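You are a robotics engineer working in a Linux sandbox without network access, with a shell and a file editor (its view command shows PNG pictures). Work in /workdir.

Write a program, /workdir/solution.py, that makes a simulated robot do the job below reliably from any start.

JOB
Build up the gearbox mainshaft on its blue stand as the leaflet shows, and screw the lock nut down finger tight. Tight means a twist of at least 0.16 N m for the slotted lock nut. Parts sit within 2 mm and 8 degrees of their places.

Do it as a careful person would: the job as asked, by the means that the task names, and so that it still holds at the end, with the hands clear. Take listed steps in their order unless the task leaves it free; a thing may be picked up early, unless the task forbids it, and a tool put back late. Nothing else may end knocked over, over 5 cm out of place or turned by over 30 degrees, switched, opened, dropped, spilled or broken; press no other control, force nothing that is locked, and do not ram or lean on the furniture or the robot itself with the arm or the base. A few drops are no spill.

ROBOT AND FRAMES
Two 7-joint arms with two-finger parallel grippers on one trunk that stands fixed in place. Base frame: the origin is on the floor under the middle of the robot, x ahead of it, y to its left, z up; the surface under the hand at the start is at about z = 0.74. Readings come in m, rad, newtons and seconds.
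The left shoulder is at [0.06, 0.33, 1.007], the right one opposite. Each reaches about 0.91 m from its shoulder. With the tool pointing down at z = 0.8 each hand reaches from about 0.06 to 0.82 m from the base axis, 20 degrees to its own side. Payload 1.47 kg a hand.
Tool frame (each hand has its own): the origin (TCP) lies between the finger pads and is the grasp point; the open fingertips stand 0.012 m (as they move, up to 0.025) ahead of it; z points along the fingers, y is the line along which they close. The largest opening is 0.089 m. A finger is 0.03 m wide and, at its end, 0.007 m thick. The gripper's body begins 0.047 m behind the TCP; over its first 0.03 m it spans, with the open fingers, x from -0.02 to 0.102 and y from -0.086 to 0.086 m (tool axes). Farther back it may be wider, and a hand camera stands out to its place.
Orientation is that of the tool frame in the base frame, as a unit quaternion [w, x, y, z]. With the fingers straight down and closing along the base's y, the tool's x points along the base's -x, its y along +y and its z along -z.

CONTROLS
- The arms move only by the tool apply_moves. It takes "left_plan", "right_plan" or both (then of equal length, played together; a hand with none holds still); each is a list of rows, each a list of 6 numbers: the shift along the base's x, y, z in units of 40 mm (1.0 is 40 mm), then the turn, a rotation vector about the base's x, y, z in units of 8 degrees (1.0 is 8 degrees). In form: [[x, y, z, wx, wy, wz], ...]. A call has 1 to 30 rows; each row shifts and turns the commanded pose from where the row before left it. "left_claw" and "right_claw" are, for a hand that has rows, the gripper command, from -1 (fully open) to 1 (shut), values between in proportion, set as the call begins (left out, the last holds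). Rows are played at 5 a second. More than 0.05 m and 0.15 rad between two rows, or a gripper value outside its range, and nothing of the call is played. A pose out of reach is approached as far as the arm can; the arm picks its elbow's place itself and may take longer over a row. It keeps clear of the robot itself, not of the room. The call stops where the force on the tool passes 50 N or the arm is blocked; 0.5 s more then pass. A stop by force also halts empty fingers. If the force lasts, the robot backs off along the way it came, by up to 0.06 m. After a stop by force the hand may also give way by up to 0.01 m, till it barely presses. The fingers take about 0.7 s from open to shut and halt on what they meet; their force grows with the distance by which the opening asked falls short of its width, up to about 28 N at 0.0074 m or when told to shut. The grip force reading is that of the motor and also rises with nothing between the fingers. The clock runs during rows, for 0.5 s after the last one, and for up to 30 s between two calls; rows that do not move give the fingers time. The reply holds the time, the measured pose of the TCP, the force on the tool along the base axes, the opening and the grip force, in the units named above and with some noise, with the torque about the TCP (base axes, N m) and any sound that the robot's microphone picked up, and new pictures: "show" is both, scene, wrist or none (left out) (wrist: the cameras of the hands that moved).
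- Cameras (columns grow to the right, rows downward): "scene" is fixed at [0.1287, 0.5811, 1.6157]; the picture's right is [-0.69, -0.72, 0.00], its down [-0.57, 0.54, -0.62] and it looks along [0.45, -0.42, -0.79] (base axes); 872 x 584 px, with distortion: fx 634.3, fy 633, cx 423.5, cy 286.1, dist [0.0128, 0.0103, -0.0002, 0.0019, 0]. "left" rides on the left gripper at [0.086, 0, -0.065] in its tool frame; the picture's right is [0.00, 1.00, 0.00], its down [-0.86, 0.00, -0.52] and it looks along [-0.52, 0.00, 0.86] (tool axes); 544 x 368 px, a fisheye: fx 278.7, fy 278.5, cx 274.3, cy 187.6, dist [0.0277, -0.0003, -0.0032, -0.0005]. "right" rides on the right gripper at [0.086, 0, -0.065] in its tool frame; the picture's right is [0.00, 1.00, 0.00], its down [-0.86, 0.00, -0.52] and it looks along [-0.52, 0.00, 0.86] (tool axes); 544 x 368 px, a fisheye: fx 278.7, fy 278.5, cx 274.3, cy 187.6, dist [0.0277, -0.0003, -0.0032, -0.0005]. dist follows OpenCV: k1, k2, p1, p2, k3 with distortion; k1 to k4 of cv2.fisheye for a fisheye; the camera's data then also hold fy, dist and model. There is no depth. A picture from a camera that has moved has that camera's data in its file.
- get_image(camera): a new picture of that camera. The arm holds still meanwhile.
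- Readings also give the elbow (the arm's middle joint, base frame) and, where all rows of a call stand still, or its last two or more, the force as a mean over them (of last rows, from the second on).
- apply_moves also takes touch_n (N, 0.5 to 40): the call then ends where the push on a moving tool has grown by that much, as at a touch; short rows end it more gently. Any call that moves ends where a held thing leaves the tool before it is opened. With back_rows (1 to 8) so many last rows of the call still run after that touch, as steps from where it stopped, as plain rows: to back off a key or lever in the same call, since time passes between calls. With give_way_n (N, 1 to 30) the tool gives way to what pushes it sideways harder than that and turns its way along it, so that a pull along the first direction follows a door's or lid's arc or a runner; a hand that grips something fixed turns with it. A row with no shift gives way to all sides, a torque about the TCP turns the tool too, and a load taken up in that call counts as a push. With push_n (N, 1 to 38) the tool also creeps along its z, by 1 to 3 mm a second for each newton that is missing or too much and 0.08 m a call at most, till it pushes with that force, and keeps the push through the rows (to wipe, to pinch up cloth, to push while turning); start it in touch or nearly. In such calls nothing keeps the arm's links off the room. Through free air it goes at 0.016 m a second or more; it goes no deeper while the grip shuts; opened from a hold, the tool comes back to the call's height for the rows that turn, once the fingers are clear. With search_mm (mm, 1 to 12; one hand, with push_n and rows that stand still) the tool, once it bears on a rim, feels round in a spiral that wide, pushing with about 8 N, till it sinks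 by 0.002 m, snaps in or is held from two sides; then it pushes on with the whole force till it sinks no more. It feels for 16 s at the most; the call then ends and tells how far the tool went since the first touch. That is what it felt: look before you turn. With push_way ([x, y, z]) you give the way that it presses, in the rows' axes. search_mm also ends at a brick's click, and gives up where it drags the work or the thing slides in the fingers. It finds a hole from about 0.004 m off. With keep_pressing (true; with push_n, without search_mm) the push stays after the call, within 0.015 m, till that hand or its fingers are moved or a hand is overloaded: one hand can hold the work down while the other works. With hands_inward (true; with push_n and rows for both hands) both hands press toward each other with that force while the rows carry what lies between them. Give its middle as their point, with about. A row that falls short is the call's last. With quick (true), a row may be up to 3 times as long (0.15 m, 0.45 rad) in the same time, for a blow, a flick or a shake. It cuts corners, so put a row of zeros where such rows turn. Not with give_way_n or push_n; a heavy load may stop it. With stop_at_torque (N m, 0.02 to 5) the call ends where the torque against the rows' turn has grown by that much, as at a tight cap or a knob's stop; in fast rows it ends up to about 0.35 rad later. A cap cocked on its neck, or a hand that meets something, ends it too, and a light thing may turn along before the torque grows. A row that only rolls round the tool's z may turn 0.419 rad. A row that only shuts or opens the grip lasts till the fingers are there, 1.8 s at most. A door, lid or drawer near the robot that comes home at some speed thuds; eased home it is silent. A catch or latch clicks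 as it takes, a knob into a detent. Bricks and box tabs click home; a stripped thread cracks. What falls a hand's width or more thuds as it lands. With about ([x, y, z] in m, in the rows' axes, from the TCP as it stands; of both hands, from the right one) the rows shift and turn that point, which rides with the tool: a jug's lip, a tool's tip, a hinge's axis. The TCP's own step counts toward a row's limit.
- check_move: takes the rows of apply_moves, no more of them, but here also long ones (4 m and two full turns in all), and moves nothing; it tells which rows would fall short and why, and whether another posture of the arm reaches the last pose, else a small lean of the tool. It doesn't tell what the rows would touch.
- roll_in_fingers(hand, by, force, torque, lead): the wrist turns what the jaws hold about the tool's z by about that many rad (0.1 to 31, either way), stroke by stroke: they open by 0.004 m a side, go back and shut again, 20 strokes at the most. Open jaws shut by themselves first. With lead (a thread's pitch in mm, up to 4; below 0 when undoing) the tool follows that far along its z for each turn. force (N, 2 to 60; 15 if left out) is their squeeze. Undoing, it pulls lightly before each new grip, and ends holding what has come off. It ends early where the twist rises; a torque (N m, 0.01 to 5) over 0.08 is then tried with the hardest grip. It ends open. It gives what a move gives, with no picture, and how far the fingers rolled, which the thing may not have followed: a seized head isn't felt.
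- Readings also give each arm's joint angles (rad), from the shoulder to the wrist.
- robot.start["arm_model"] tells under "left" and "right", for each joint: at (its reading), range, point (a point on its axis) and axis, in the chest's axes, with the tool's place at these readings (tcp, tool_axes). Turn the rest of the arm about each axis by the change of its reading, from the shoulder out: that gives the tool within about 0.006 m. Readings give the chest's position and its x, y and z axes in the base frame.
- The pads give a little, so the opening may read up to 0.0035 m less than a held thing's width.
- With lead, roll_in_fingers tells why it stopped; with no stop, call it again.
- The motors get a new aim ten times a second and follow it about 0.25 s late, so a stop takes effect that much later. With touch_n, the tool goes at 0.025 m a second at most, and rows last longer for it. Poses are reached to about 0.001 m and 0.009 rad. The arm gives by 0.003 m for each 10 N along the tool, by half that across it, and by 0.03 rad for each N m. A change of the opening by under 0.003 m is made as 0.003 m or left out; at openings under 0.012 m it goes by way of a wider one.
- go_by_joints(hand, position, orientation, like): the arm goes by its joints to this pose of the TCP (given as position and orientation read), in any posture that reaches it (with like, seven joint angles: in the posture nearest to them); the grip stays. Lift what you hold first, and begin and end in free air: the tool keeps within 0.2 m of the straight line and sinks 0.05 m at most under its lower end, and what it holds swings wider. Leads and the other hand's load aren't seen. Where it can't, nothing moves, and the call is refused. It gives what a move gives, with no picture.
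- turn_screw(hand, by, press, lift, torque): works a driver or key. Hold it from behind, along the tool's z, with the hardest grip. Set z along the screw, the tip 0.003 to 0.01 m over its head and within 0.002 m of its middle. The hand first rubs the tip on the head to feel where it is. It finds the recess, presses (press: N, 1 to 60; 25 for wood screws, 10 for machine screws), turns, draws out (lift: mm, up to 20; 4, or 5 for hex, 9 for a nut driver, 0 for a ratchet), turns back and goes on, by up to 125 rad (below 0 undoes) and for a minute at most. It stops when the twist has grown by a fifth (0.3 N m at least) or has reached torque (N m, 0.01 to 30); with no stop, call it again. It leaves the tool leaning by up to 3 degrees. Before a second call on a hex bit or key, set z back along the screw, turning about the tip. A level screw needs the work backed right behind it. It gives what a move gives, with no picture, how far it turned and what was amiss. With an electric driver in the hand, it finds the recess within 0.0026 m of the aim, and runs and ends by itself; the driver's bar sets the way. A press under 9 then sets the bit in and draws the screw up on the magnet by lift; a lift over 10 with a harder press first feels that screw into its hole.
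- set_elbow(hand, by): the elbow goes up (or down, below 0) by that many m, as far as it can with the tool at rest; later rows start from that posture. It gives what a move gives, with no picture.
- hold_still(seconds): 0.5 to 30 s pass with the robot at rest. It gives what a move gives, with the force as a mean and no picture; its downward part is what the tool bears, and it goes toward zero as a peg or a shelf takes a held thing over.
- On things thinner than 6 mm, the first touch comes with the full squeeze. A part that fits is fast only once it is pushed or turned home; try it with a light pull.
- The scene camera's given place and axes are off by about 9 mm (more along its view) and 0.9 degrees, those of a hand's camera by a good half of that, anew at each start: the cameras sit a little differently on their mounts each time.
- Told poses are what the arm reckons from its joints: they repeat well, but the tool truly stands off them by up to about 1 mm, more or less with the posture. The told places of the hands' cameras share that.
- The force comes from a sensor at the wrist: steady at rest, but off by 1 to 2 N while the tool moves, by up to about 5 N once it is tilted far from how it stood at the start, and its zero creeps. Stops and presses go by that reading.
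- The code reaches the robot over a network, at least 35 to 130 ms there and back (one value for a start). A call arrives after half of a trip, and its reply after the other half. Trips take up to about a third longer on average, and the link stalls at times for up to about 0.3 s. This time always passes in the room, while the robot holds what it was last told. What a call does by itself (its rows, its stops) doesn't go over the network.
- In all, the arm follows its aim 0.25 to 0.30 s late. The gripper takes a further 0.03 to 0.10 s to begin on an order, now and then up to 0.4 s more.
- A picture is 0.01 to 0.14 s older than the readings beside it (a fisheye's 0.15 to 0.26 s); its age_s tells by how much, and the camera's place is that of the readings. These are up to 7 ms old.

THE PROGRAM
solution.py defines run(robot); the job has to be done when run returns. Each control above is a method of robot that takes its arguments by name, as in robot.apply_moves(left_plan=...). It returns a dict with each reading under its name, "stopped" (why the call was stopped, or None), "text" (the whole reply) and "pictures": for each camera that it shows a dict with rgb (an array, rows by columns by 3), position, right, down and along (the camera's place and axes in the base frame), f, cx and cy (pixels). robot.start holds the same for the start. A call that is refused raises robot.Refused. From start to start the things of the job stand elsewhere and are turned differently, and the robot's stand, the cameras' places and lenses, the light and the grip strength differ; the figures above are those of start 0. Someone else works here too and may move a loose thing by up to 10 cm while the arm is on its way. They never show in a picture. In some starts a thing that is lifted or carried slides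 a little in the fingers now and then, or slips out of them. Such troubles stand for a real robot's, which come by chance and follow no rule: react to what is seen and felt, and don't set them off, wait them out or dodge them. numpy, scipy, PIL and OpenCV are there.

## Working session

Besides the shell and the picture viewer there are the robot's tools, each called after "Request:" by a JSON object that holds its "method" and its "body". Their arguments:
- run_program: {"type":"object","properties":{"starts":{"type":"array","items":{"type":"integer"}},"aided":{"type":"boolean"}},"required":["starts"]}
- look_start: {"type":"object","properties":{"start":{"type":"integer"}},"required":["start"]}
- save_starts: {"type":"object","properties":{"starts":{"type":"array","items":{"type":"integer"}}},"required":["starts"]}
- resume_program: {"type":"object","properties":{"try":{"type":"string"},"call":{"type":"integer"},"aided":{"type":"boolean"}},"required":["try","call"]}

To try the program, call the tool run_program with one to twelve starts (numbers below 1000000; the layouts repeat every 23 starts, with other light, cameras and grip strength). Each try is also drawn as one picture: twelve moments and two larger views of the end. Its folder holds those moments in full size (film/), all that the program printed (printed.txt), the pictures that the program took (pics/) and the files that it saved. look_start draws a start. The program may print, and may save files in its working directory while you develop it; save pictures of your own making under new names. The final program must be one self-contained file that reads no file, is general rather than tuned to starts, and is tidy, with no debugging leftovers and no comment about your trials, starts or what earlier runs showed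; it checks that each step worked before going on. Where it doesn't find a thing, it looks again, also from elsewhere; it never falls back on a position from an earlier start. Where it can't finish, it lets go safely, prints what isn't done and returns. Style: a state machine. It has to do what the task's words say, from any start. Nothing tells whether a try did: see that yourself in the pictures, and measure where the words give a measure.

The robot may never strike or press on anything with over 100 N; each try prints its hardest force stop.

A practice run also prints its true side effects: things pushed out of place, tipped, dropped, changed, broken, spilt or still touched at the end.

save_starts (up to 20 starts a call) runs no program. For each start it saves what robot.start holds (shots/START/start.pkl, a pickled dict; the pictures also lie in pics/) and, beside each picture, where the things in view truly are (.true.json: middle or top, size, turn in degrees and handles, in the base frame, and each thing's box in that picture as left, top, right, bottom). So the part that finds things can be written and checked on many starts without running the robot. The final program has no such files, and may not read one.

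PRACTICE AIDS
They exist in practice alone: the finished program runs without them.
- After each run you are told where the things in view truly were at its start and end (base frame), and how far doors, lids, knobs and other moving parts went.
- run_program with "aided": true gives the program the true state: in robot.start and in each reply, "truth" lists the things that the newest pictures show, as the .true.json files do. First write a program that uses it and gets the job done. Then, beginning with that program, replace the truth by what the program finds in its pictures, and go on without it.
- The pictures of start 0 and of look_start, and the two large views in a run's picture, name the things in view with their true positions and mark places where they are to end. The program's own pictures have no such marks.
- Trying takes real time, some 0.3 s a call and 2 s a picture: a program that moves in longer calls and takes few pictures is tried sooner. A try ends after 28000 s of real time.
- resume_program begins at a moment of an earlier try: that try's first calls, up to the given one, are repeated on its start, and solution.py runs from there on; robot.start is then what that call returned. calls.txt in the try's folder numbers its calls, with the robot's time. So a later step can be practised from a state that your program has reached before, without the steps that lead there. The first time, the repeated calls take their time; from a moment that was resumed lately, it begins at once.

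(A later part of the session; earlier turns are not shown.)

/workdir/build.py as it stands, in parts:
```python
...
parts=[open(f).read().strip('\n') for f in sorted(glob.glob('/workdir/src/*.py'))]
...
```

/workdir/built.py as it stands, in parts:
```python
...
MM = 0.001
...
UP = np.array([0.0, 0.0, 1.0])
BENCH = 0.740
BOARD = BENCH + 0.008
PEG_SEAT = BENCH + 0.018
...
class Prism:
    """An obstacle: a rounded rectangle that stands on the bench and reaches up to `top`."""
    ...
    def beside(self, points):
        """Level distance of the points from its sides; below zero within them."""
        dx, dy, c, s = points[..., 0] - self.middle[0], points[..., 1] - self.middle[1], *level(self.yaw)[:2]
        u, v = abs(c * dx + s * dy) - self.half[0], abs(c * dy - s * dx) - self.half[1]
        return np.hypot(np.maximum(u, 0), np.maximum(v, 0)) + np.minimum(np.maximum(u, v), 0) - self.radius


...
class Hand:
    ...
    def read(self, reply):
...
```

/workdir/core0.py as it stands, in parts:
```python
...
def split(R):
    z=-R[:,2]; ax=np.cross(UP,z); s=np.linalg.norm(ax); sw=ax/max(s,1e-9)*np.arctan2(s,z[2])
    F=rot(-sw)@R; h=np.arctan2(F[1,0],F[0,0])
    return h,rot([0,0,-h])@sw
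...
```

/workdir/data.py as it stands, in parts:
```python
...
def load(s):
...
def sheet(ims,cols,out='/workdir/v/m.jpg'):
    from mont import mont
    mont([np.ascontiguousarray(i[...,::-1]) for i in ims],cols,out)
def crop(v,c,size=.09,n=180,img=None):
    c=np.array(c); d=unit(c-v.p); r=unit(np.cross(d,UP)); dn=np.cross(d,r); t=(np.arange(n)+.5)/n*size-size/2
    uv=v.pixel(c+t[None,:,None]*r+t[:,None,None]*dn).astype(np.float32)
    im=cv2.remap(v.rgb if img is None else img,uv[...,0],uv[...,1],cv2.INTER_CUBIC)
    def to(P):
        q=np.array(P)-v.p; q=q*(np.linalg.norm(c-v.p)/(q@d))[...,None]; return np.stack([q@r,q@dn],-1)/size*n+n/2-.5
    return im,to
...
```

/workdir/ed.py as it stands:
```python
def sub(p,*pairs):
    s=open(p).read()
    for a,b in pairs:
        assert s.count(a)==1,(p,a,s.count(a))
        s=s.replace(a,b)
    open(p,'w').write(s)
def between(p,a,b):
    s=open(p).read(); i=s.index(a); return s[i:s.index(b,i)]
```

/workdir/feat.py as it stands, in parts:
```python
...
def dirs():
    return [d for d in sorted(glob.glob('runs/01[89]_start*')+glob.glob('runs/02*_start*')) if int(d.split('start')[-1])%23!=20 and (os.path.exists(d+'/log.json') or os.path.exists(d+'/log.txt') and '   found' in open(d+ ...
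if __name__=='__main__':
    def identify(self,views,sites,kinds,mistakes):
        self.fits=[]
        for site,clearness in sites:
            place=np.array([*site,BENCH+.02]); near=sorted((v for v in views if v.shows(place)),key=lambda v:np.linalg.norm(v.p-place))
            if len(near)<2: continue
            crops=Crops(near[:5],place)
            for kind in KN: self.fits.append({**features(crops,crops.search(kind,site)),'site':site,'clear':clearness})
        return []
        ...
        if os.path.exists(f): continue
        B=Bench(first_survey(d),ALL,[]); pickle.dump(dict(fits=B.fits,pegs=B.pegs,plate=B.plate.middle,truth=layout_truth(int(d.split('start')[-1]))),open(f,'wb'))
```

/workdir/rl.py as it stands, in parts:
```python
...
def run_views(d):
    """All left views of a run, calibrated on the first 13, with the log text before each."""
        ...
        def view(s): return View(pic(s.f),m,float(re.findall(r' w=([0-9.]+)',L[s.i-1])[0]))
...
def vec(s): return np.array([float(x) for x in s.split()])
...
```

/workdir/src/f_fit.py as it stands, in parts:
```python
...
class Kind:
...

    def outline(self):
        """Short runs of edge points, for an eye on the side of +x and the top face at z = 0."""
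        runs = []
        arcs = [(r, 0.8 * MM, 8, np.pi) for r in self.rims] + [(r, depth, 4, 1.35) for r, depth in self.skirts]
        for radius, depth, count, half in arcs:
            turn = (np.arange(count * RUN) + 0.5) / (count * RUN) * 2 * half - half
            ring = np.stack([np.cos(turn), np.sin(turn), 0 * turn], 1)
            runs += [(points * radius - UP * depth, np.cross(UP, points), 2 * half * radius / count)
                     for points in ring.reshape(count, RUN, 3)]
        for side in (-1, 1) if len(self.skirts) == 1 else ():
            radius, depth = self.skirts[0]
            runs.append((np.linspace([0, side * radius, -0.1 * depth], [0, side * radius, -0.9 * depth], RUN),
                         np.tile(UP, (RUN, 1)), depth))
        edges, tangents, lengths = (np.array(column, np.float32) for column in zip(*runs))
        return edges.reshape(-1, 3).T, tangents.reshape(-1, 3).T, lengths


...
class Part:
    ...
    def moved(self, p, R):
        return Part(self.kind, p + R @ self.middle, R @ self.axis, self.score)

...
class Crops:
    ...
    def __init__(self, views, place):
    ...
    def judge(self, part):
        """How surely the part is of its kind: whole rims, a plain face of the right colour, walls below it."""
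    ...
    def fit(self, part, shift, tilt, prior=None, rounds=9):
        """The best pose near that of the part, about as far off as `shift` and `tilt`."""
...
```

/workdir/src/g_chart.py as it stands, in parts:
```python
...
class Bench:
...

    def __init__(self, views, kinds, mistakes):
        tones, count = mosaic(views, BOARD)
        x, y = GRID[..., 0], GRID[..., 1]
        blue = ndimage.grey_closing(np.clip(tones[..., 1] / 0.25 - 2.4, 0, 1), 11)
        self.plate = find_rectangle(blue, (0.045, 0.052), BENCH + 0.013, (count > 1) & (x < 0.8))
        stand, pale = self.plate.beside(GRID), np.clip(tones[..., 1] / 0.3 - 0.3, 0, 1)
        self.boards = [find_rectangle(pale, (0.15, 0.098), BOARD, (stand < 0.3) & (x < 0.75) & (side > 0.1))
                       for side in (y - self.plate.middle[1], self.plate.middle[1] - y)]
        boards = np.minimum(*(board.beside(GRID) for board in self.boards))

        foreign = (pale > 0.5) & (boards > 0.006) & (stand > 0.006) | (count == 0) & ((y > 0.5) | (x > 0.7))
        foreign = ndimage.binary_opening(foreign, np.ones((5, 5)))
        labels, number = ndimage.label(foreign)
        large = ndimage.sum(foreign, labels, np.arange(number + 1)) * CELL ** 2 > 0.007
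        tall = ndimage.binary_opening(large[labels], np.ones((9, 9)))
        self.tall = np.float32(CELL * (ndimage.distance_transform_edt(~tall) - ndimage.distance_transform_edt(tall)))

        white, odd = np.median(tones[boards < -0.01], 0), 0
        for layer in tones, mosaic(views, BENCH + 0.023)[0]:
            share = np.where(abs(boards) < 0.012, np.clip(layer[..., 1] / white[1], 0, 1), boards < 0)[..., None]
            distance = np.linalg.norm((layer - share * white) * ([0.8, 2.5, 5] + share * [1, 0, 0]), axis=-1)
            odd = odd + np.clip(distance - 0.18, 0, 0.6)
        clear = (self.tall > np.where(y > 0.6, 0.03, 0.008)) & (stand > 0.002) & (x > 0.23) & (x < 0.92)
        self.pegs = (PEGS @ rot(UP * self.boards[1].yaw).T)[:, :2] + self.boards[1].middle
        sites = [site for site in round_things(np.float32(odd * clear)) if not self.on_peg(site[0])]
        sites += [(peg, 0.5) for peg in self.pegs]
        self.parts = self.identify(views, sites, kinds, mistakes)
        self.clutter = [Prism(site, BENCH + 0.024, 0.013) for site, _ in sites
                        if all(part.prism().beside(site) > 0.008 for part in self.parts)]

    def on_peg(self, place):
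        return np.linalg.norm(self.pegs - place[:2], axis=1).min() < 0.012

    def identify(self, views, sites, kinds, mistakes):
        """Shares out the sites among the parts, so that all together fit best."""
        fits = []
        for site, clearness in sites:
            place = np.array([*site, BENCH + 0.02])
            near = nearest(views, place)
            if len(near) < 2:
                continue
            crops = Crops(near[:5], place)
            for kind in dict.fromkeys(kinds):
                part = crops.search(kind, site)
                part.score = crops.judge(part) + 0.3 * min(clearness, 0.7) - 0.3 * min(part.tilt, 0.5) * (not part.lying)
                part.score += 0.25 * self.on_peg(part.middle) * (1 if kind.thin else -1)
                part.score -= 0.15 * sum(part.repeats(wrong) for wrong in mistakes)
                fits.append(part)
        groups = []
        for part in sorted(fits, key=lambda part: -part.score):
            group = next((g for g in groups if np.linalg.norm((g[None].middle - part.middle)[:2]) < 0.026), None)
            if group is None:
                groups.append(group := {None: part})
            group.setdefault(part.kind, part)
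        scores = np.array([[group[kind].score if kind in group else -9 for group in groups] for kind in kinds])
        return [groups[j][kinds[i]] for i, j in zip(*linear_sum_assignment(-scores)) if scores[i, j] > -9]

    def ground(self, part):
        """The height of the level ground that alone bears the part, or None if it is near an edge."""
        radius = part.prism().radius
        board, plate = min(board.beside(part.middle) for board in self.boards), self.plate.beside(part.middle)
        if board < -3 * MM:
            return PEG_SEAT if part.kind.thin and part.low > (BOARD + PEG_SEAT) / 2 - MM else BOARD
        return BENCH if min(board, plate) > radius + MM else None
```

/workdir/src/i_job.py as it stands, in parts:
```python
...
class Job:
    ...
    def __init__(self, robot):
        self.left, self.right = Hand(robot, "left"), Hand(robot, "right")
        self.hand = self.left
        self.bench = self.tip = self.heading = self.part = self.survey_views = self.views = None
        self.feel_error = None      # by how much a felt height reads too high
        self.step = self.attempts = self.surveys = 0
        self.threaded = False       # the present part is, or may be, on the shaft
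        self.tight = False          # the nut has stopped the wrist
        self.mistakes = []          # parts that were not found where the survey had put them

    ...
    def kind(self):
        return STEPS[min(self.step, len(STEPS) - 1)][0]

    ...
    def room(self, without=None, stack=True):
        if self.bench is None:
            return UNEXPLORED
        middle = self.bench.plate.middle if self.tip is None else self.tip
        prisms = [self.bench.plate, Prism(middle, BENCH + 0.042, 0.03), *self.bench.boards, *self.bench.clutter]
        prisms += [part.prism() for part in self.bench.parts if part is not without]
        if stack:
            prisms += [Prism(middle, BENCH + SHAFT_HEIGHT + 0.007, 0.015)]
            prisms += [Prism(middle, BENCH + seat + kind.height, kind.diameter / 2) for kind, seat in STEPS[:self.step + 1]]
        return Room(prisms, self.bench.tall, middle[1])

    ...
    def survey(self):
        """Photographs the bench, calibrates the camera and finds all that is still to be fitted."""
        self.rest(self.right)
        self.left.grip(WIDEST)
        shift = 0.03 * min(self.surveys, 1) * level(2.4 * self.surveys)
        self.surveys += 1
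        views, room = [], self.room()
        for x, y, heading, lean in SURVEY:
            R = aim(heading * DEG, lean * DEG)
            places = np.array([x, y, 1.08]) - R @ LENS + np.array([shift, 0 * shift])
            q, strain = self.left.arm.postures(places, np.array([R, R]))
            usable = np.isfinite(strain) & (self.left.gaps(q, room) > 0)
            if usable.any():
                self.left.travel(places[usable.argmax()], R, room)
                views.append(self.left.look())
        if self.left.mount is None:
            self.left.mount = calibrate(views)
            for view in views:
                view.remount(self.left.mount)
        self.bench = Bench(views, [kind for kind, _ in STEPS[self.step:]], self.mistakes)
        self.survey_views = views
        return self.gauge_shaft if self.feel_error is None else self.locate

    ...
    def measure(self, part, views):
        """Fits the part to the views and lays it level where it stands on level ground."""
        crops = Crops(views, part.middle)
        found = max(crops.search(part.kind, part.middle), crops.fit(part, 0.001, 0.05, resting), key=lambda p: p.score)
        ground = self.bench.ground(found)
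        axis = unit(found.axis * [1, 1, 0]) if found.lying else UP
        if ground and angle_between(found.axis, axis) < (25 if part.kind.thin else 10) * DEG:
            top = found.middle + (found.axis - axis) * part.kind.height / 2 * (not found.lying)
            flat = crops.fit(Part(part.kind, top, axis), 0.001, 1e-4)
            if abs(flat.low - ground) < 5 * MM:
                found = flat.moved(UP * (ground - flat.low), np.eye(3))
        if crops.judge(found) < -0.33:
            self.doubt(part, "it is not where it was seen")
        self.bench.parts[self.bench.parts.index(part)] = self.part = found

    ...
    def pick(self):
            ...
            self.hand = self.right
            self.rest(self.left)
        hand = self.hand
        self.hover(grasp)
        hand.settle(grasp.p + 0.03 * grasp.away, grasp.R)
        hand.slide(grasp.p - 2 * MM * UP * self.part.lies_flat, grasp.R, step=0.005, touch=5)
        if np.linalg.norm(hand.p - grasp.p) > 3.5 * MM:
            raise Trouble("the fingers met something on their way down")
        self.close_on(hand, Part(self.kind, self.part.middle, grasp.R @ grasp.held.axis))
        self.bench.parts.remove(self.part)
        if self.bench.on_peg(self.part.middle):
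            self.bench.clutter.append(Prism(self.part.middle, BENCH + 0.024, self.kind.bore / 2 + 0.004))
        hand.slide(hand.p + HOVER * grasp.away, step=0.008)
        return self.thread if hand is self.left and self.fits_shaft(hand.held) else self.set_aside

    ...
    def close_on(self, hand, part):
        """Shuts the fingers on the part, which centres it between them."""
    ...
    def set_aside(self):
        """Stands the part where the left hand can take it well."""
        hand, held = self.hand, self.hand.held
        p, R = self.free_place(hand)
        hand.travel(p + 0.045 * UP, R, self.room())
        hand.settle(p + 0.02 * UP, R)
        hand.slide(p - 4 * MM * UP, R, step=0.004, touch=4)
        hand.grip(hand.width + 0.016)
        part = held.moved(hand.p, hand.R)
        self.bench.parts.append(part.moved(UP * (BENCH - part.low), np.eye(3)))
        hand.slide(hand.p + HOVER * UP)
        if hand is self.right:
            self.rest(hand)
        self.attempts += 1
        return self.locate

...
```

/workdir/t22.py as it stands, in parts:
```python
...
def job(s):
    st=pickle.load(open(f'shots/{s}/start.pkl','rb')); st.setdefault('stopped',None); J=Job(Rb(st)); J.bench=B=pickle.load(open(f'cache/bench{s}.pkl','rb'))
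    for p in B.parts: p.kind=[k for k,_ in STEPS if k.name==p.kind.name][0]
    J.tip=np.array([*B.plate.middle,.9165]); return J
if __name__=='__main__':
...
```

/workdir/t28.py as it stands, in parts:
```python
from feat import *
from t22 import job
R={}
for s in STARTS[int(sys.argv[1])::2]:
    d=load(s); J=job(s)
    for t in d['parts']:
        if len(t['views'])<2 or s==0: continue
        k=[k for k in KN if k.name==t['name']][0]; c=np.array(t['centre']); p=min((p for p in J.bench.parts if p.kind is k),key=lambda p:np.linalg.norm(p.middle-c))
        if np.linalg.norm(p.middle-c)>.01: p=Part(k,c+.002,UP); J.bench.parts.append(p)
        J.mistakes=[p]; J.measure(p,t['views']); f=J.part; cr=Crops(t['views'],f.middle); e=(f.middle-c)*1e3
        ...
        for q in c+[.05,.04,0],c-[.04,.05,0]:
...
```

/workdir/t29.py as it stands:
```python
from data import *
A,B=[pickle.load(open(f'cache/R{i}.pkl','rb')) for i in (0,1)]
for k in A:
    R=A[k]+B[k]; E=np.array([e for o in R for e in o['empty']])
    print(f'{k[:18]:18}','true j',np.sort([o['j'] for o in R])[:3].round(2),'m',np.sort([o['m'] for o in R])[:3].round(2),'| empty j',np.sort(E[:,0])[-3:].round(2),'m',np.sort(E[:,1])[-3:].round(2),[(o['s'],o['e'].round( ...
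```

```bash
cd /workdir; python3 - <<'E'
from ed import *
p='src/g_chart.py'
sub(p,("def __init__(self, views, kinds, mistakes):","def __init__(self, views, kinds, mistakes, bare_pegs):"),
("self.parts = self.identify(views, sites, kinds, mistakes)","self.parts = self.identify(views, sites, kinds, mistakes, bare_pegs)"),
("def identify(self, views, sites, kinds, mistakes):","def identify(self, views, sites, kinds, mistakes, bare_pegs):"),
("                part.score += 0.25 * self.on_peg(part.middle) * (1 if kind.thin else -1)\n","""                if self.on_peg(part.middle):
                    part.score += 0.25 if kind.thin and all(peg.beside(part.middle) > 0 for peg in bare_pegs) else -0.25
"""),("part.score -= 0.15 * sum","part.score -= 0.18 * sum"),
("""        if board < -3 * MM:
            return PEG_SEAT if part.kind.thin and part.low > (BOARD + PEG_SEAT) / 2 - MM else BOARD
""","""        if board < -3 * MM:
            return PEG_SEAT if self.on_peg(part.middle) else BOARD
"""))
p='src/i_job.py'
sub(p,("self.mistakes)\n        self.survey_views","self.mistakes, self.bare_pegs)\n        self.survey_views"),
("        self.mistakes = []  ","        self.bare_pegs = []\n        self.mistakes = []  "),
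("*self.bench.boards, *self.bench.clutter]\n","*self.bench.boards, *self.bench.clutter]\n        prisms += [peg for peg in self.bare_pegs if without is None or peg.beside(without.middle) > 0]\n"),
('''        if self.bench.on_peg(self.part.middle):
            self.bench.clutter.append(Prism(self.part.middle, BENCH + 0.024, self.kind.bore / 2 + 0.004))
''',''),
("        self.close_on(hand, Part(self.kind, self.part.middle, grasp.R","        if self.bench.on_peg(self.part.middle):\n            self.bare_pegs.append(Prism(self.part.middle, BENCH + 0.024, self.kind.bore / 2 + 0.004))\n        self.close_on(hand, Part(self.kind, self.part.middle, grasp.R"),
(between(p,'            top = found.middle + (found.axis','        if crops.judge(found)'),'''            flat = Part(part.kind, found.middle + (found.axis - axis) * part.kind.height / 2 * (not found.lying), axis)
            flat = crops.fit(flat.laid_on(ground), (0.002, 0.002, 0.001), 1e-4)
            if abs(flat.low - ground) < 4 * MM or ground == PEG_SEAT:
                found = flat.laid_on(ground)
'''),
("        part = held.moved(hand.p, hand.R)\n        self.bench.parts.append(part.moved(UP * (BENCH - part.low), np.eye(3)))\n","        self.bench.parts.append(held.moved(hand.p, hand.R).laid_on(BENCH))\n"))
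sub('src/f_fit.py',('''    def outline(self):
        ring =''','''    def laid_on(self, ground):
        return self.moved(UP * (ground - self.low), np.eye(3))

    def outline(self):
        ring ='''))
E
python3 build.py; sed -i 's/def identify(self,views,sites,kinds,mistakes):/def identify(self,views,sites,kinds,mistakes,bare):/; s/Bench(first_survey(d),ALL,\[\])/Bench(first_survey(d),ALL,[],[])/' feat.py
sed -i "s/    J.tip=np.array(\[\*B.plate.middle,.9165\]); return J/    B.pegs=(PEGS@rot(UP*B.boards[1].yaw).T)[:,:2]+B.boards[1].middle; J.tip=np.array([*B.plate.middle,.9165]); return J/" t22.py
(python3 t28.py 0 & python3 t28.py 1; wait); python3 t29.py | cut -c1-60,100-300 | grep -E '\(|ring|wash'; python3 - <<'E'
from feat import *
ds=[d for d in dirs() if os.path.exists(d+'/log.txt') and '\n   tip' in open(d+'/log.txt').read()]; d=ds[16]; print(d)
V,L=run_views(d); v=[v for v in V if 'gauge' in v.state][-1].view(); t=[l for l in L if l.startswith('   tip')][0]; print(t[:60])
tip=vec(t.split('[')[1].split(']')[0]); im,to=crop(v,tip,.05,300); ring(im,to,tip,.0065,(255,0,0))
tt=[t for t in load(15)['parts'] if 'sleeve' in t['name']][0]
sheet([im]+[crop(v,tt['centre'],.1,300)[0] for v in tt['views']],3)
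E
```

```text
bronze thrust wash true j [-0.29 -0.12 -0.11] m [0.39 0.42 00.13  0.25  0.26] []
brass synchro ring true j [-0.27 -0.16 -0.14] m [0.3  0.31 0.19 0.25 0.26] []
ball bearing       true j [0.01 0.03 0.12] m [0.3  0.36 0.369 -0.08 -0.08] []
steel washer       true j [-0.23 -0.05 -0.02] m [0.07 0.2  0.03 0.04 0.16] []
runs/022_start8
   tip [0.6396 0.2774 0.9165] heading -100.0 feel 0.00063725
```

View /workdir/v/m.jpg

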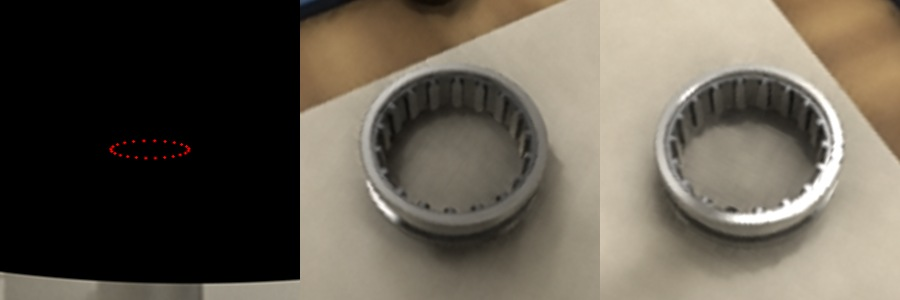

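```bash
cd /workdir && ls && cat src/a_basics.py src/b_arm.py src/c_room.py src/d_hand.py
```

```text
__pycache__
build.py
built.py
cache
cal0.py
cam.py
col1.py
core0.py
data.py
dev.py
ed.py
ev.py
exp0.py
exp1.py
exp2.py
exp3.py
feat.py
kin0.py
lay.py
lg.sh
lib0.py
mont.py
o1.txt
o2.txt
pics
rl.py
runs
sh.py
shots
solution.py
src
start0
t1.py
t10.py
t11.py
t12.py
t13.py
t14.py
t15.py
t16.py
t17.py
t18.py
t19.py
t2.py
t20.py
t21.py
t22.py
t23.py
t24.py
t25.py
t26.py
t27.py
t28.py
t29.py
t3.py
t4.py
t5.py
t6.py
t7.py
t8.py
t9.py
tr.py
v
"""Builds up the gearbox mainshaft on its stand and screws the lock nut down finger tight.

The hand cameras calibrate themselves on a survey of the bench. Every part is a body of revolution
that is fitted to the pictures. The left hand takes each part with leaning fingers, so that the shaft
can pass the palm, threads it on and feels its height. Lengths are in m, angles in rad.
"""
from dataclasses import dataclass
from itertools import cycle, product

import cv2
import numpy as np
from scipy import ndimage
from scipy.optimize import least_squares, linear_sum_assignment
from scipy.spatial.transform import Rotation

MM = 0.001
DEG = np.pi / 180
UP = np.array([0.0, 0.0, 1.0])
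BENCH = 0.740
BOARD = BENCH + 0.008
PEG_SEAT = BENCH + 0.018
WIDEST = 0.0888
LENS = np.array([0.086, 0.0, -0.065])
LENS_AXES = np.array([[0.0, -0.8563, -0.5166], [1.0, 0.0, 0.0], [0.0, -0.5166, 0.8563]])


class Trouble(Exception):
    """A step did not come out as meant."""


def rot(vector):
    return Rotation.from_rotvec(vector).as_matrix()


def rotvec(matrix):
    return Rotation.from_matrix(matrix).as_rotvec()


def unit(v):
    return v / (np.linalg.norm(v, axis=-1, keepdims=True) + 1e-12)


def angle_between(a, b):
    return np.arccos(np.clip((unit(a) * unit(b)).sum(-1), -1, 1))


def level(heading):
    return np.array([np.cos(heading), np.sin(heading), 0.0])


def tilt_to(axis):
    """The shortest rotation that takes the vertical to this axis."""
    hinge = np.cross(UP, axis)
    hinge = unit(hinge) if np.linalg.norm(hinge) > 1e-9 else level(0)
    return rot(hinge * angle_between(UP, axis))


def aim(heading, lean):
    """Tool axes with the camera on the side of `heading` and the fingers leaning that way."""
    return rot(UP * heading) @ rot([0, -lean, 0]) @ np.diag([1.0, -1.0, -1.0])


def fingertip(width):
    """How far the fingertips stand ahead of the TCP at this opening."""
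    wide_open = 0.6448
    now = wide_open - (WIDEST - width) / 0.11
    return 0.012 + 0.055 * (np.sqrt(1 - now ** 2) - np.sqrt(1 - wide_open ** 2))


def maximise(score, spread, rounds=9, count=120):
    """Cross-entropy search round the origin. `score` gets many trials at once and whether to be coarse."""
    random = np.random.default_rng(0)
    mean, cover = np.zeros(len(spread)), np.diag(spread)
    for turn in range(rounds):
        trials = mean + random.standard_normal((count * (1 if turn else 3), len(mean))) @ cover.T
        trials[0] = mean
        scores = score(trials, turn < rounds / 2)
        best = np.argsort(-scores)[:count // 10]
        weights = np.log((len(best) + 1) / np.arange(1, len(best) + 1))
        mean = weights @ trials[best] / weights.sum()
        cover = np.linalg.cholesky(0.8 * np.cov(trials[best].T) + 0.2 * cover @ cover.T + 1e-14 * np.eye(len(mean)))
    return scores[best[0]], trials[best[0]]
class Arm:
    """Kinematics of one arm, for many postures at once."""

    def __init__(self, start, side):
        model = start["arm_model"][side]
        chest, origin = np.array(start["chest axes"]).T, np.array(start["chest position"])
        self.at, self.limits = np.array(model["at"]), np.array(model["range"])
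        self.points = np.array(model["point"]) @ chest.T + origin
        self.axes = unit(np.array(model["axis"]) @ chest.T)
        self.cross = np.array([np.cross(np.eye(3), axis) for axis in self.axes])
        self.tcp = chest @ model["tcp"] + origin
        self.tool = rot(rotvec(chest @ np.array(model["tool_axes"]).T))
        self.low, self.high = self.limits[:, 0] + 0.6, self.limits[:, 1] - 0.6
        self.low[3], self.high[3], self.low[5] = 0.8, 2.7, 0.65

    def forward(self, q):
        """Tool position, tool axes, and a point and the axis of each joint."""
        R, shift = np.tile(np.eye(3), (len(q), 1, 1)), np.zeros((len(q), 3))
        points, axes = [], []
        for point, axis, cross, turn in zip(self.points, self.axes, self.cross, (q - self.at).T[..., None, None]):
            points.append(R @ point + shift)
            axes.append(R @ axis)
            R = R @ (np.eye(3) + np.sin(turn) * cross + (1 - np.cos(turn)) * (cross @ cross))
            shift = points[-1] - R @ point
        return R @ self.tcp + shift, R @ self.tool, np.stack(points, 1), np.stack(axes, 1)

    def strain(self, q):
        """Grows near joint limits, a straight elbow or a straight wrist."""
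        return 4 * ((q - np.clip(q, self.low, self.high)) ** 2).sum(-1) + 0.25 * q[..., 2] ** 2

    def solve(self, p, R, q, steps=26):
        """Least strained postures for these poses, starting from q; also which of them are valid."""
        for step in range(steps):
            tcp, tool, points, axes = self.forward(q)
            error = np.hstack([p - tcp, 0.3 * rotvec(R @ tool.transpose(0, 2, 1))])
            jacobian = np.concatenate([np.cross(axes, tcp[:, None] - points), 0.3 * axes], 2)
            ease = 4 * (np.clip(q, self.low, self.high) - q)
            damping = 4.0 * (ease != 0) + 0.3
            damping[:, 2] += 0.25
            ease[:, 2] -= 0.25 * q[:, 2]
            weight = 10 ** min(2 + 0.4 * step, 5.5)
            normal = weight * jacobian @ jacobian.transpose(0, 2, 1) + damping[..., None] * np.eye(7)
            pull = weight * jacobian @ error[..., None] + ease[..., None] * (step < steps - 4)
            change = np.linalg.solve(normal, pull)[..., 0]
            q = q + change * np.minimum(1, 0.4 / (abs(change).max(1, keepdims=True) + 1e-9))
        inside = ((q > self.limits[:, 0] + 0.1) & (q < self.limits[:, 1] - 0.1)).all(1)
        return q, inside & (np.linalg.norm(error, axis=1) < 0.5 * MM) & (q[:, 3] > 0.55) & (q[:, 5] > 0.25)

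    def postures(self, p, R):
        """The best posture for each pose and its strain, which is infinite where there is none."""
        p, R = np.atleast_2d(p), R.reshape(-1, 3, 3)
        wrist = p - 0.25 * R[:, :, 2] - self.points[0]
        bearing = np.arctan2(wrist[:, 1], wrist[:, 0])
        heading = np.arctan2(R[:, 1, 0] + R[:, 0, 1], R[:, 0, 0] - R[:, 1, 1])
        turn = (heading - bearing + np.pi) % (2 * np.pi) - np.pi
        seeds = np.tile([0, 0.3, 0, 1.8, 0, 0.8, 0], (3, len(p), 1))
        seeds[..., 0] = bearing * self.axes[0, 2]
        seeds[..., 4] = np.array([-1.3, 0, 1.3])[:, None]
        seeds[..., 6] = -turn * self.axes[0, 2] - 0.8 * seeds[..., 4]
        q, valid = self.solve(np.tile(p, (3, 1)), np.tile(R, (3, 1, 1)), seeds.reshape(-1, 7))
        strain = np.where(valid, self.strain(q), np.inf).reshape(3, -1)
        return q.reshape(3, -1, 7)[strain.argmin(0), np.arange(len(p))], strain.min(0)

    def links(self, q):
        """Balls (x, y, z, radius) that cover the forearm and the wrist."""
        tcp, tool, points, _ = self.forward(q)
        elbow, wrist = points[:, 3], points[:, 5]
        middles = [elbow + share * (wrist - elbow) for share in (0, 0.25, 0.5, 0.75, 1)]
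        middles += [tcp - back * tool[:, :, 2] for back in (0.17, 0.21, 0.25)]
        radii = np.broadcast_to(np.array([0.075] * 5 + [0.05] * 3)[:, None], (len(q), 8, 1))
        return np.concatenate([np.stack(middles, 1), radii], 2)
CELL = 0.002
CORNER = np.array([0.21, -0.60])
GRID = CORNER + CELL * np.moveaxis(np.indices((420, 780)), 0, -1)


def look_up(chart, places):
    cells = np.moveaxis((places[..., :2] - CORNER) / CELL, -1, 0)
    return ndimage.map_coordinates(chart, cells, order=1, mode="nearest")


def box_points(xs, ys, zs, spacing):
    ticks = [np.linspace(a, b, int(np.ceil((b - a) / spacing)) + 1) for a, b in (xs, ys, zs)]
    return np.stack(np.meshgrid(*ticks), -1).reshape(-1, 3)


GRIPPER_BODY = np.vstack([
    box_points((-0.020, 0.028), (-0.030, 0.030), (-0.047, -0.047), 0.012),
    box_points((-0.022, 0.030), (-0.045, 0.045), (-0.095, -0.070), 0.026),
    box_points((-0.037, 0.037), (-0.040, 0.040), (-0.150, -0.120), 0.030),
    box_points((-0.053, -0.030), (-0.016, 0.016), (-0.110, -0.075), 0.018),
    box_points((0.070, 0.102), (-0.014, 0.014), (-0.090, -0.058), 0.016),
    np.linspace([0.035, 0, -0.120], [0.075, 0, -0.085], 4)])


def finger_points(width):
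    """Points, in tool axes, that outline each of the two fingers at this opening."""
    finger = np.array([(x, width / 2 + share * min(0.007 + 0.46 * back, 0.036), fingertip(width) - back)
                       for back in (0, 0.005, 0.011, 0.019, 0.028, 0.038, 0.050, 0.064)
                       for x in (-0.015, -0.005, 0.005, 0.015) for share in (0, 1)])
    return finger, finger * [1, -1, 1]


def gripper_points(width):
    return np.vstack([*finger_points(width), GRIPPER_BODY])


def placed(points, p, R):
    """Tool points in the base frame, for each of the poses."""
    return points @ np.swapaxes(R, -1, -2) + p[..., None, :]


@dataclass
class Prism:
    """An obstacle: a rounded rectangle that stands on the bench and reaches up to `top`."""
    middle: tuple
    top: float
    radius: float = 0.0
    half: tuple = (0.0, 0.0)
    yaw: float = 0.0

    def beside(self, points):
        """Level distance of the points from its sides; below zero within them."""
        dx, dy, c, s = points[..., 0] - self.middle[0], points[..., 1] - self.middle[1], *level(self.yaw)[:2]
        u, v = abs(c * dx + s * dy) - self.half[0], abs(c * dy - s * dx) - self.half[1]
        return np.hypot(np.maximum(u, 0), np.maximum(v, 0)) + np.minimum(np.maximum(u, v), 0) - self.radius


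@dataclass
class Room:
    """Obstacles: prisms, and a chart of the distance from whatever is tall. The leaflet, at `leaflet_y`, leans back."""
    prisms: list
    tall: np.ndarray = None
    leaflet_y: float = 0.0

    def clearance(self, points, within=0.06):
        """Distance of each point from the nearest obstacle; below zero inside one, `within` at most."""
        flat = points.reshape(-1, 3)
        gap = np.full(len(flat), within)
        for prism in self.prisms:
            near = np.flatnonzero(flat[:, 2] < prism.top + within)
            near = near[abs(flat[near, 1] - prism.middle[1]) < np.hypot(*prism.half) + prism.radius + within]
            side, above = prism.beside(flat[near]), flat[near, 2] - prism.top
            distance = np.hypot(np.maximum(side, 0), np.maximum(above, 0)) + np.minimum(np.maximum(side, above), 0)
            gap[near] = np.minimum(gap[near], distance)
        if self.tall is not None:
            above = flat[:, 2] - np.where(flat[:, 1] > 0.58, 2.0, BENCH + 0.28)
            back = np.clip(0.3 * (flat[:, 2] - BENCH), 0, 0.04) * (abs(flat[:, 1] - self.leaflet_y) < 0.15)
            gap = np.minimum(gap, np.maximum(look_up(self.tall, flat) + back, above))
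        return gap.reshape(points.shape[:-1])


TRUNK = Prism((0, 0), 1.4, radius=0.17)
UNEXPLORED = Room([Prism((0.6, 0.1), 0.92, half=(0.4, 0.9)), Prism((1.05, 0.1), 1.03, half=(0.2, 0.9)),
                   Prism((0.5, 0.9), 2.0, half=(1.0, 0.28))])
class Hand:
    """One arm with its gripper and camera. `held` is the part in its fingers, in tool axes."""

    def __init__(self, robot, side):
        self.robot, self.side = robot, side
        self.arm = Arm(robot.start, side)
        self.mount = None
        self.held = None
        self.read(robot.start)

    def read(self, reply):
        def reading(name):
            return np.array(reply[f"{self.side}_{name}"], float)

        self.p, self.q, self.width = reading("position"), reading("joint angles"), float(reading("width"))
        self.R = Rotation.from_quat(np.roll(reading("orientation"), -1)).as_matrix()
        self.force = reading("contact_force")
        self.stopped = reply["stopped"]
        self.fell_short = any("out of reach" in key for key in reply)

    def call(self, control, **arguments):
        try:
            self.read(getattr(self.robot, control)(**arguments))
        except self.robot.Refused as refusal:
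            raise Trouble(f"{control} was refused: {refusal}") from None
        if self.held and self.width < self.held.gripped - 8 * MM:
            name, self.held = self.held.kind.name, None
            raise Trouble(f"the {name} slipped out of the fingers")

    def play(self, rows, **options):
        self.call("apply_moves", **{f"{self.side}_plan": np.array(rows).tolist()}, **options)

    def look(self):
        self.call("hold_still", seconds=0.5)
        picture = self.robot.get_image(camera=self.side)["pictures"][self.side]
        return View(picture, np.zeros(6) if self.mount is None else self.mount, self.width)

    def grip(self, width):
        self.held = None
        self.play([[0.0] * 6], **{f"{self.side}_claw": float(np.clip(1 - 2 * width / WIDEST, -1, 1))})

    def jump(self, q, p, R):
        self.call("go_by_joints", hand=self.side, position=p.tolist(), like=q.tolist(),
                  orientation=np.roll(Rotation.from_matrix(R).as_quat(), 1).tolist())
        if self.stopped:
            raise Trouble(f"stopped on the way: {self.stopped}")

    def slide(self, p, R=None, step=0.03, touch=None):
        """Moves straight to a pose. With `touch` (N), a contact that is met twice in one place ends the move."""
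        R = self.R if R is None else R
        for repeat in range(4):
            start, shift, turn = self.p, p - self.p, rotvec(R @ self.R.T)
            count = int(min(29, max(np.linalg.norm(shift) / step, np.linalg.norm(turn) / (4 * DEG)))) + 1
            row = [*(shift / count / 0.04), *(turn / count / (8 * DEG))]
            self.play([row] * count, **({"touch_n": touch} if touch else {}))
            if self.fell_short:
                self.jump(self.q, self.p, self.R)
                raise Trouble("a move went out of reach")
            if self.stopped and not touch and "left the tool" not in self.stopped:
                raise Trouble(f"a move was stopped: {self.stopped}")
            if np.linalg.norm(p - self.p) < 2.5 * MM or repeat and np.linalg.norm(self.p - start) < MM:
                break

    def settle(self, p, R):
        """Goes to a pose in free air and takes out most of what is left of the error."""
        self.slide(p, R, step=0.015)
        for _ in range(3):
            turn = rotvec(R @ self.R.T)
            if np.linalg.norm((p - self.p) * [1, 1, 0.5]) < 0.6 * MM and np.linalg.norm(turn) < 0.6 * DEG:
                break
            self.slide(self.p + 0.7 * (p - self.p), rot(0.7 * turn) @ self.R)

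    def outline(self, width=None):
        """Points, in tool axes, that outline the gripper and what it holds."""
        return np.vstack([gripper_points(width or self.width), *([self.held.outline()] if self.held else [])])

    def arm_gaps(self, q, room):
        balls = self.arm.links(q)
        return (room.clearance(balls[..., :3], 0.14) - balls[..., 3]).min(1)

    def gaps(self, q, room):
        """The least distance of arm, gripper and load from the obstacles, for each posture."""
        points = placed(self.outline(), *self.arm.forward(q)[:2])
        return np.min([room.clearance(points).min(1), TRUNK.beside(points).min(1), points[..., 2].min(1) - BENCH,
                       self.arm_gaps(q, room)], 0)

    def raised(self, q):
        """The posture itself and postures higher up, each with its cost."""
        p, R = self.arm.forward(q[None])[:2]
        inward = -unit((p[0] - self.arm.points[0]) * [1, 1, 0])
        shifts = np.array([rise * (UP + pull * inward) for pull in (0, 0.7) for rise in (0.03, 0.06, 0.1, 0.15, 0.22)])
        higher, valid = self.arm.solve(p + shifts, np.repeat(R, len(shifts), 0), np.tile(q, (len(shifts), 1)))
        return [(0.0, q)] + list(zip(np.linalg.norm(shifts[valid], axis=1), higher[valid]))

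    def route(self, goal, room):
        """Postures that lead to the goal clear of the obstacles, as low as may be."""
        margin = min(0.02, min(self.gaps(np.array([self.q, goal]), room)) - 4 * MM)

        def clear(a, b):
            return self.gaps(np.linspace(a, b, 3 + int(abs(a - b).max() / 0.06)), room).min() >= margin

        if clear(self.q, goal):
            return [goal]
        ups = [(cost, q) for cost, q in self.raised(self.q) if clear(self.q, q)]
        downs = [(cost, q) for cost, q in self.raised(goal) if clear(q, goal)]
        for _, up, down in sorted(((a + b, up, down) for a, up in ups for b, down in downs), key=lambda way: way[0]):
            if clear(up, down):
                return [up, down, goal]
        middles, strain = self.arm.postures(np.tile(self.arm.points[0] * [1, 0.4, 0] + [0.42, 0, 1.08], (5, 1)),
                                            np.array([aim(heading * DEG, 0) for heading in (0, 50, -50, 100, -100)]))
        for middle in middles[np.isfinite(strain)]:
            up = next((q for _, q in ups if clear(q, middle)), None)
            down = next((q for _, q in downs if clear(middle, q)), None)
            if up is not None and down is not None:
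                return [up, middle, down, goal]
        raise Trouble("there is no free way for the arm")

    def travel(self, p, R, room):
        """Goes to a pose through free air; with a part in the fingers, in short and gentle stages."""
        goal, strain = self.arm.postures(p, R)
        if not np.isfinite(strain[0]):
            raise Trouble("a pose is out of reach")
        for corner in self.route(goal[0], room):
            if abs(corner - self.q).max() < 0.01:
                continue
            way = self.arm.forward(np.linspace(self.q, corner, 9))[0]
            length = np.linalg.norm(np.diff(way, axis=0), axis=1).sum() + 0.12 * abs(corner - self.q).max()
            stages = np.linspace(self.q, corner, 2 + int(length / (0.16 if self.held else 0.7)))[1:]
            for stage in zip(stages, *self.arm.forward(stages)[:2]):
                self.jump(*stage)

    def view_from(self, target, ways, distance, room):
        """Takes a picture of the target from the handiest of these directions, if any will do."""
        axes = np.array([aim(heading, lean) for heading in np.arange(0, 360, 20) * DEG
                         for lean in np.arange(-10, 61, 10) * DEG])
        sight = -np.einsum("wi,rij->wrj", ways, axes)
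        pitch = np.arctan2(-sight[..., 0], sight[..., 2])
        way, turn = np.nonzero((abs(pitch - 19 * DEG) < 8 * DEG) & (abs(sight[..., 1]) < 0.55))
        if not len(way):
            return None
        p = target + distance * ways[way] - axes[turn] @ LENS
        q, strain = self.arm.postures(p, axes[turn])
        cost = strain + abs(q - self.q).max(1)
        for best in np.argsort(cost)[:np.isfinite(cost).sum()]:
            if self.gaps(q[best][None], room)[0] > 0.025:
                self.travel(p[best], axes[turn[best]], room)
                return self.look()
        return None
```

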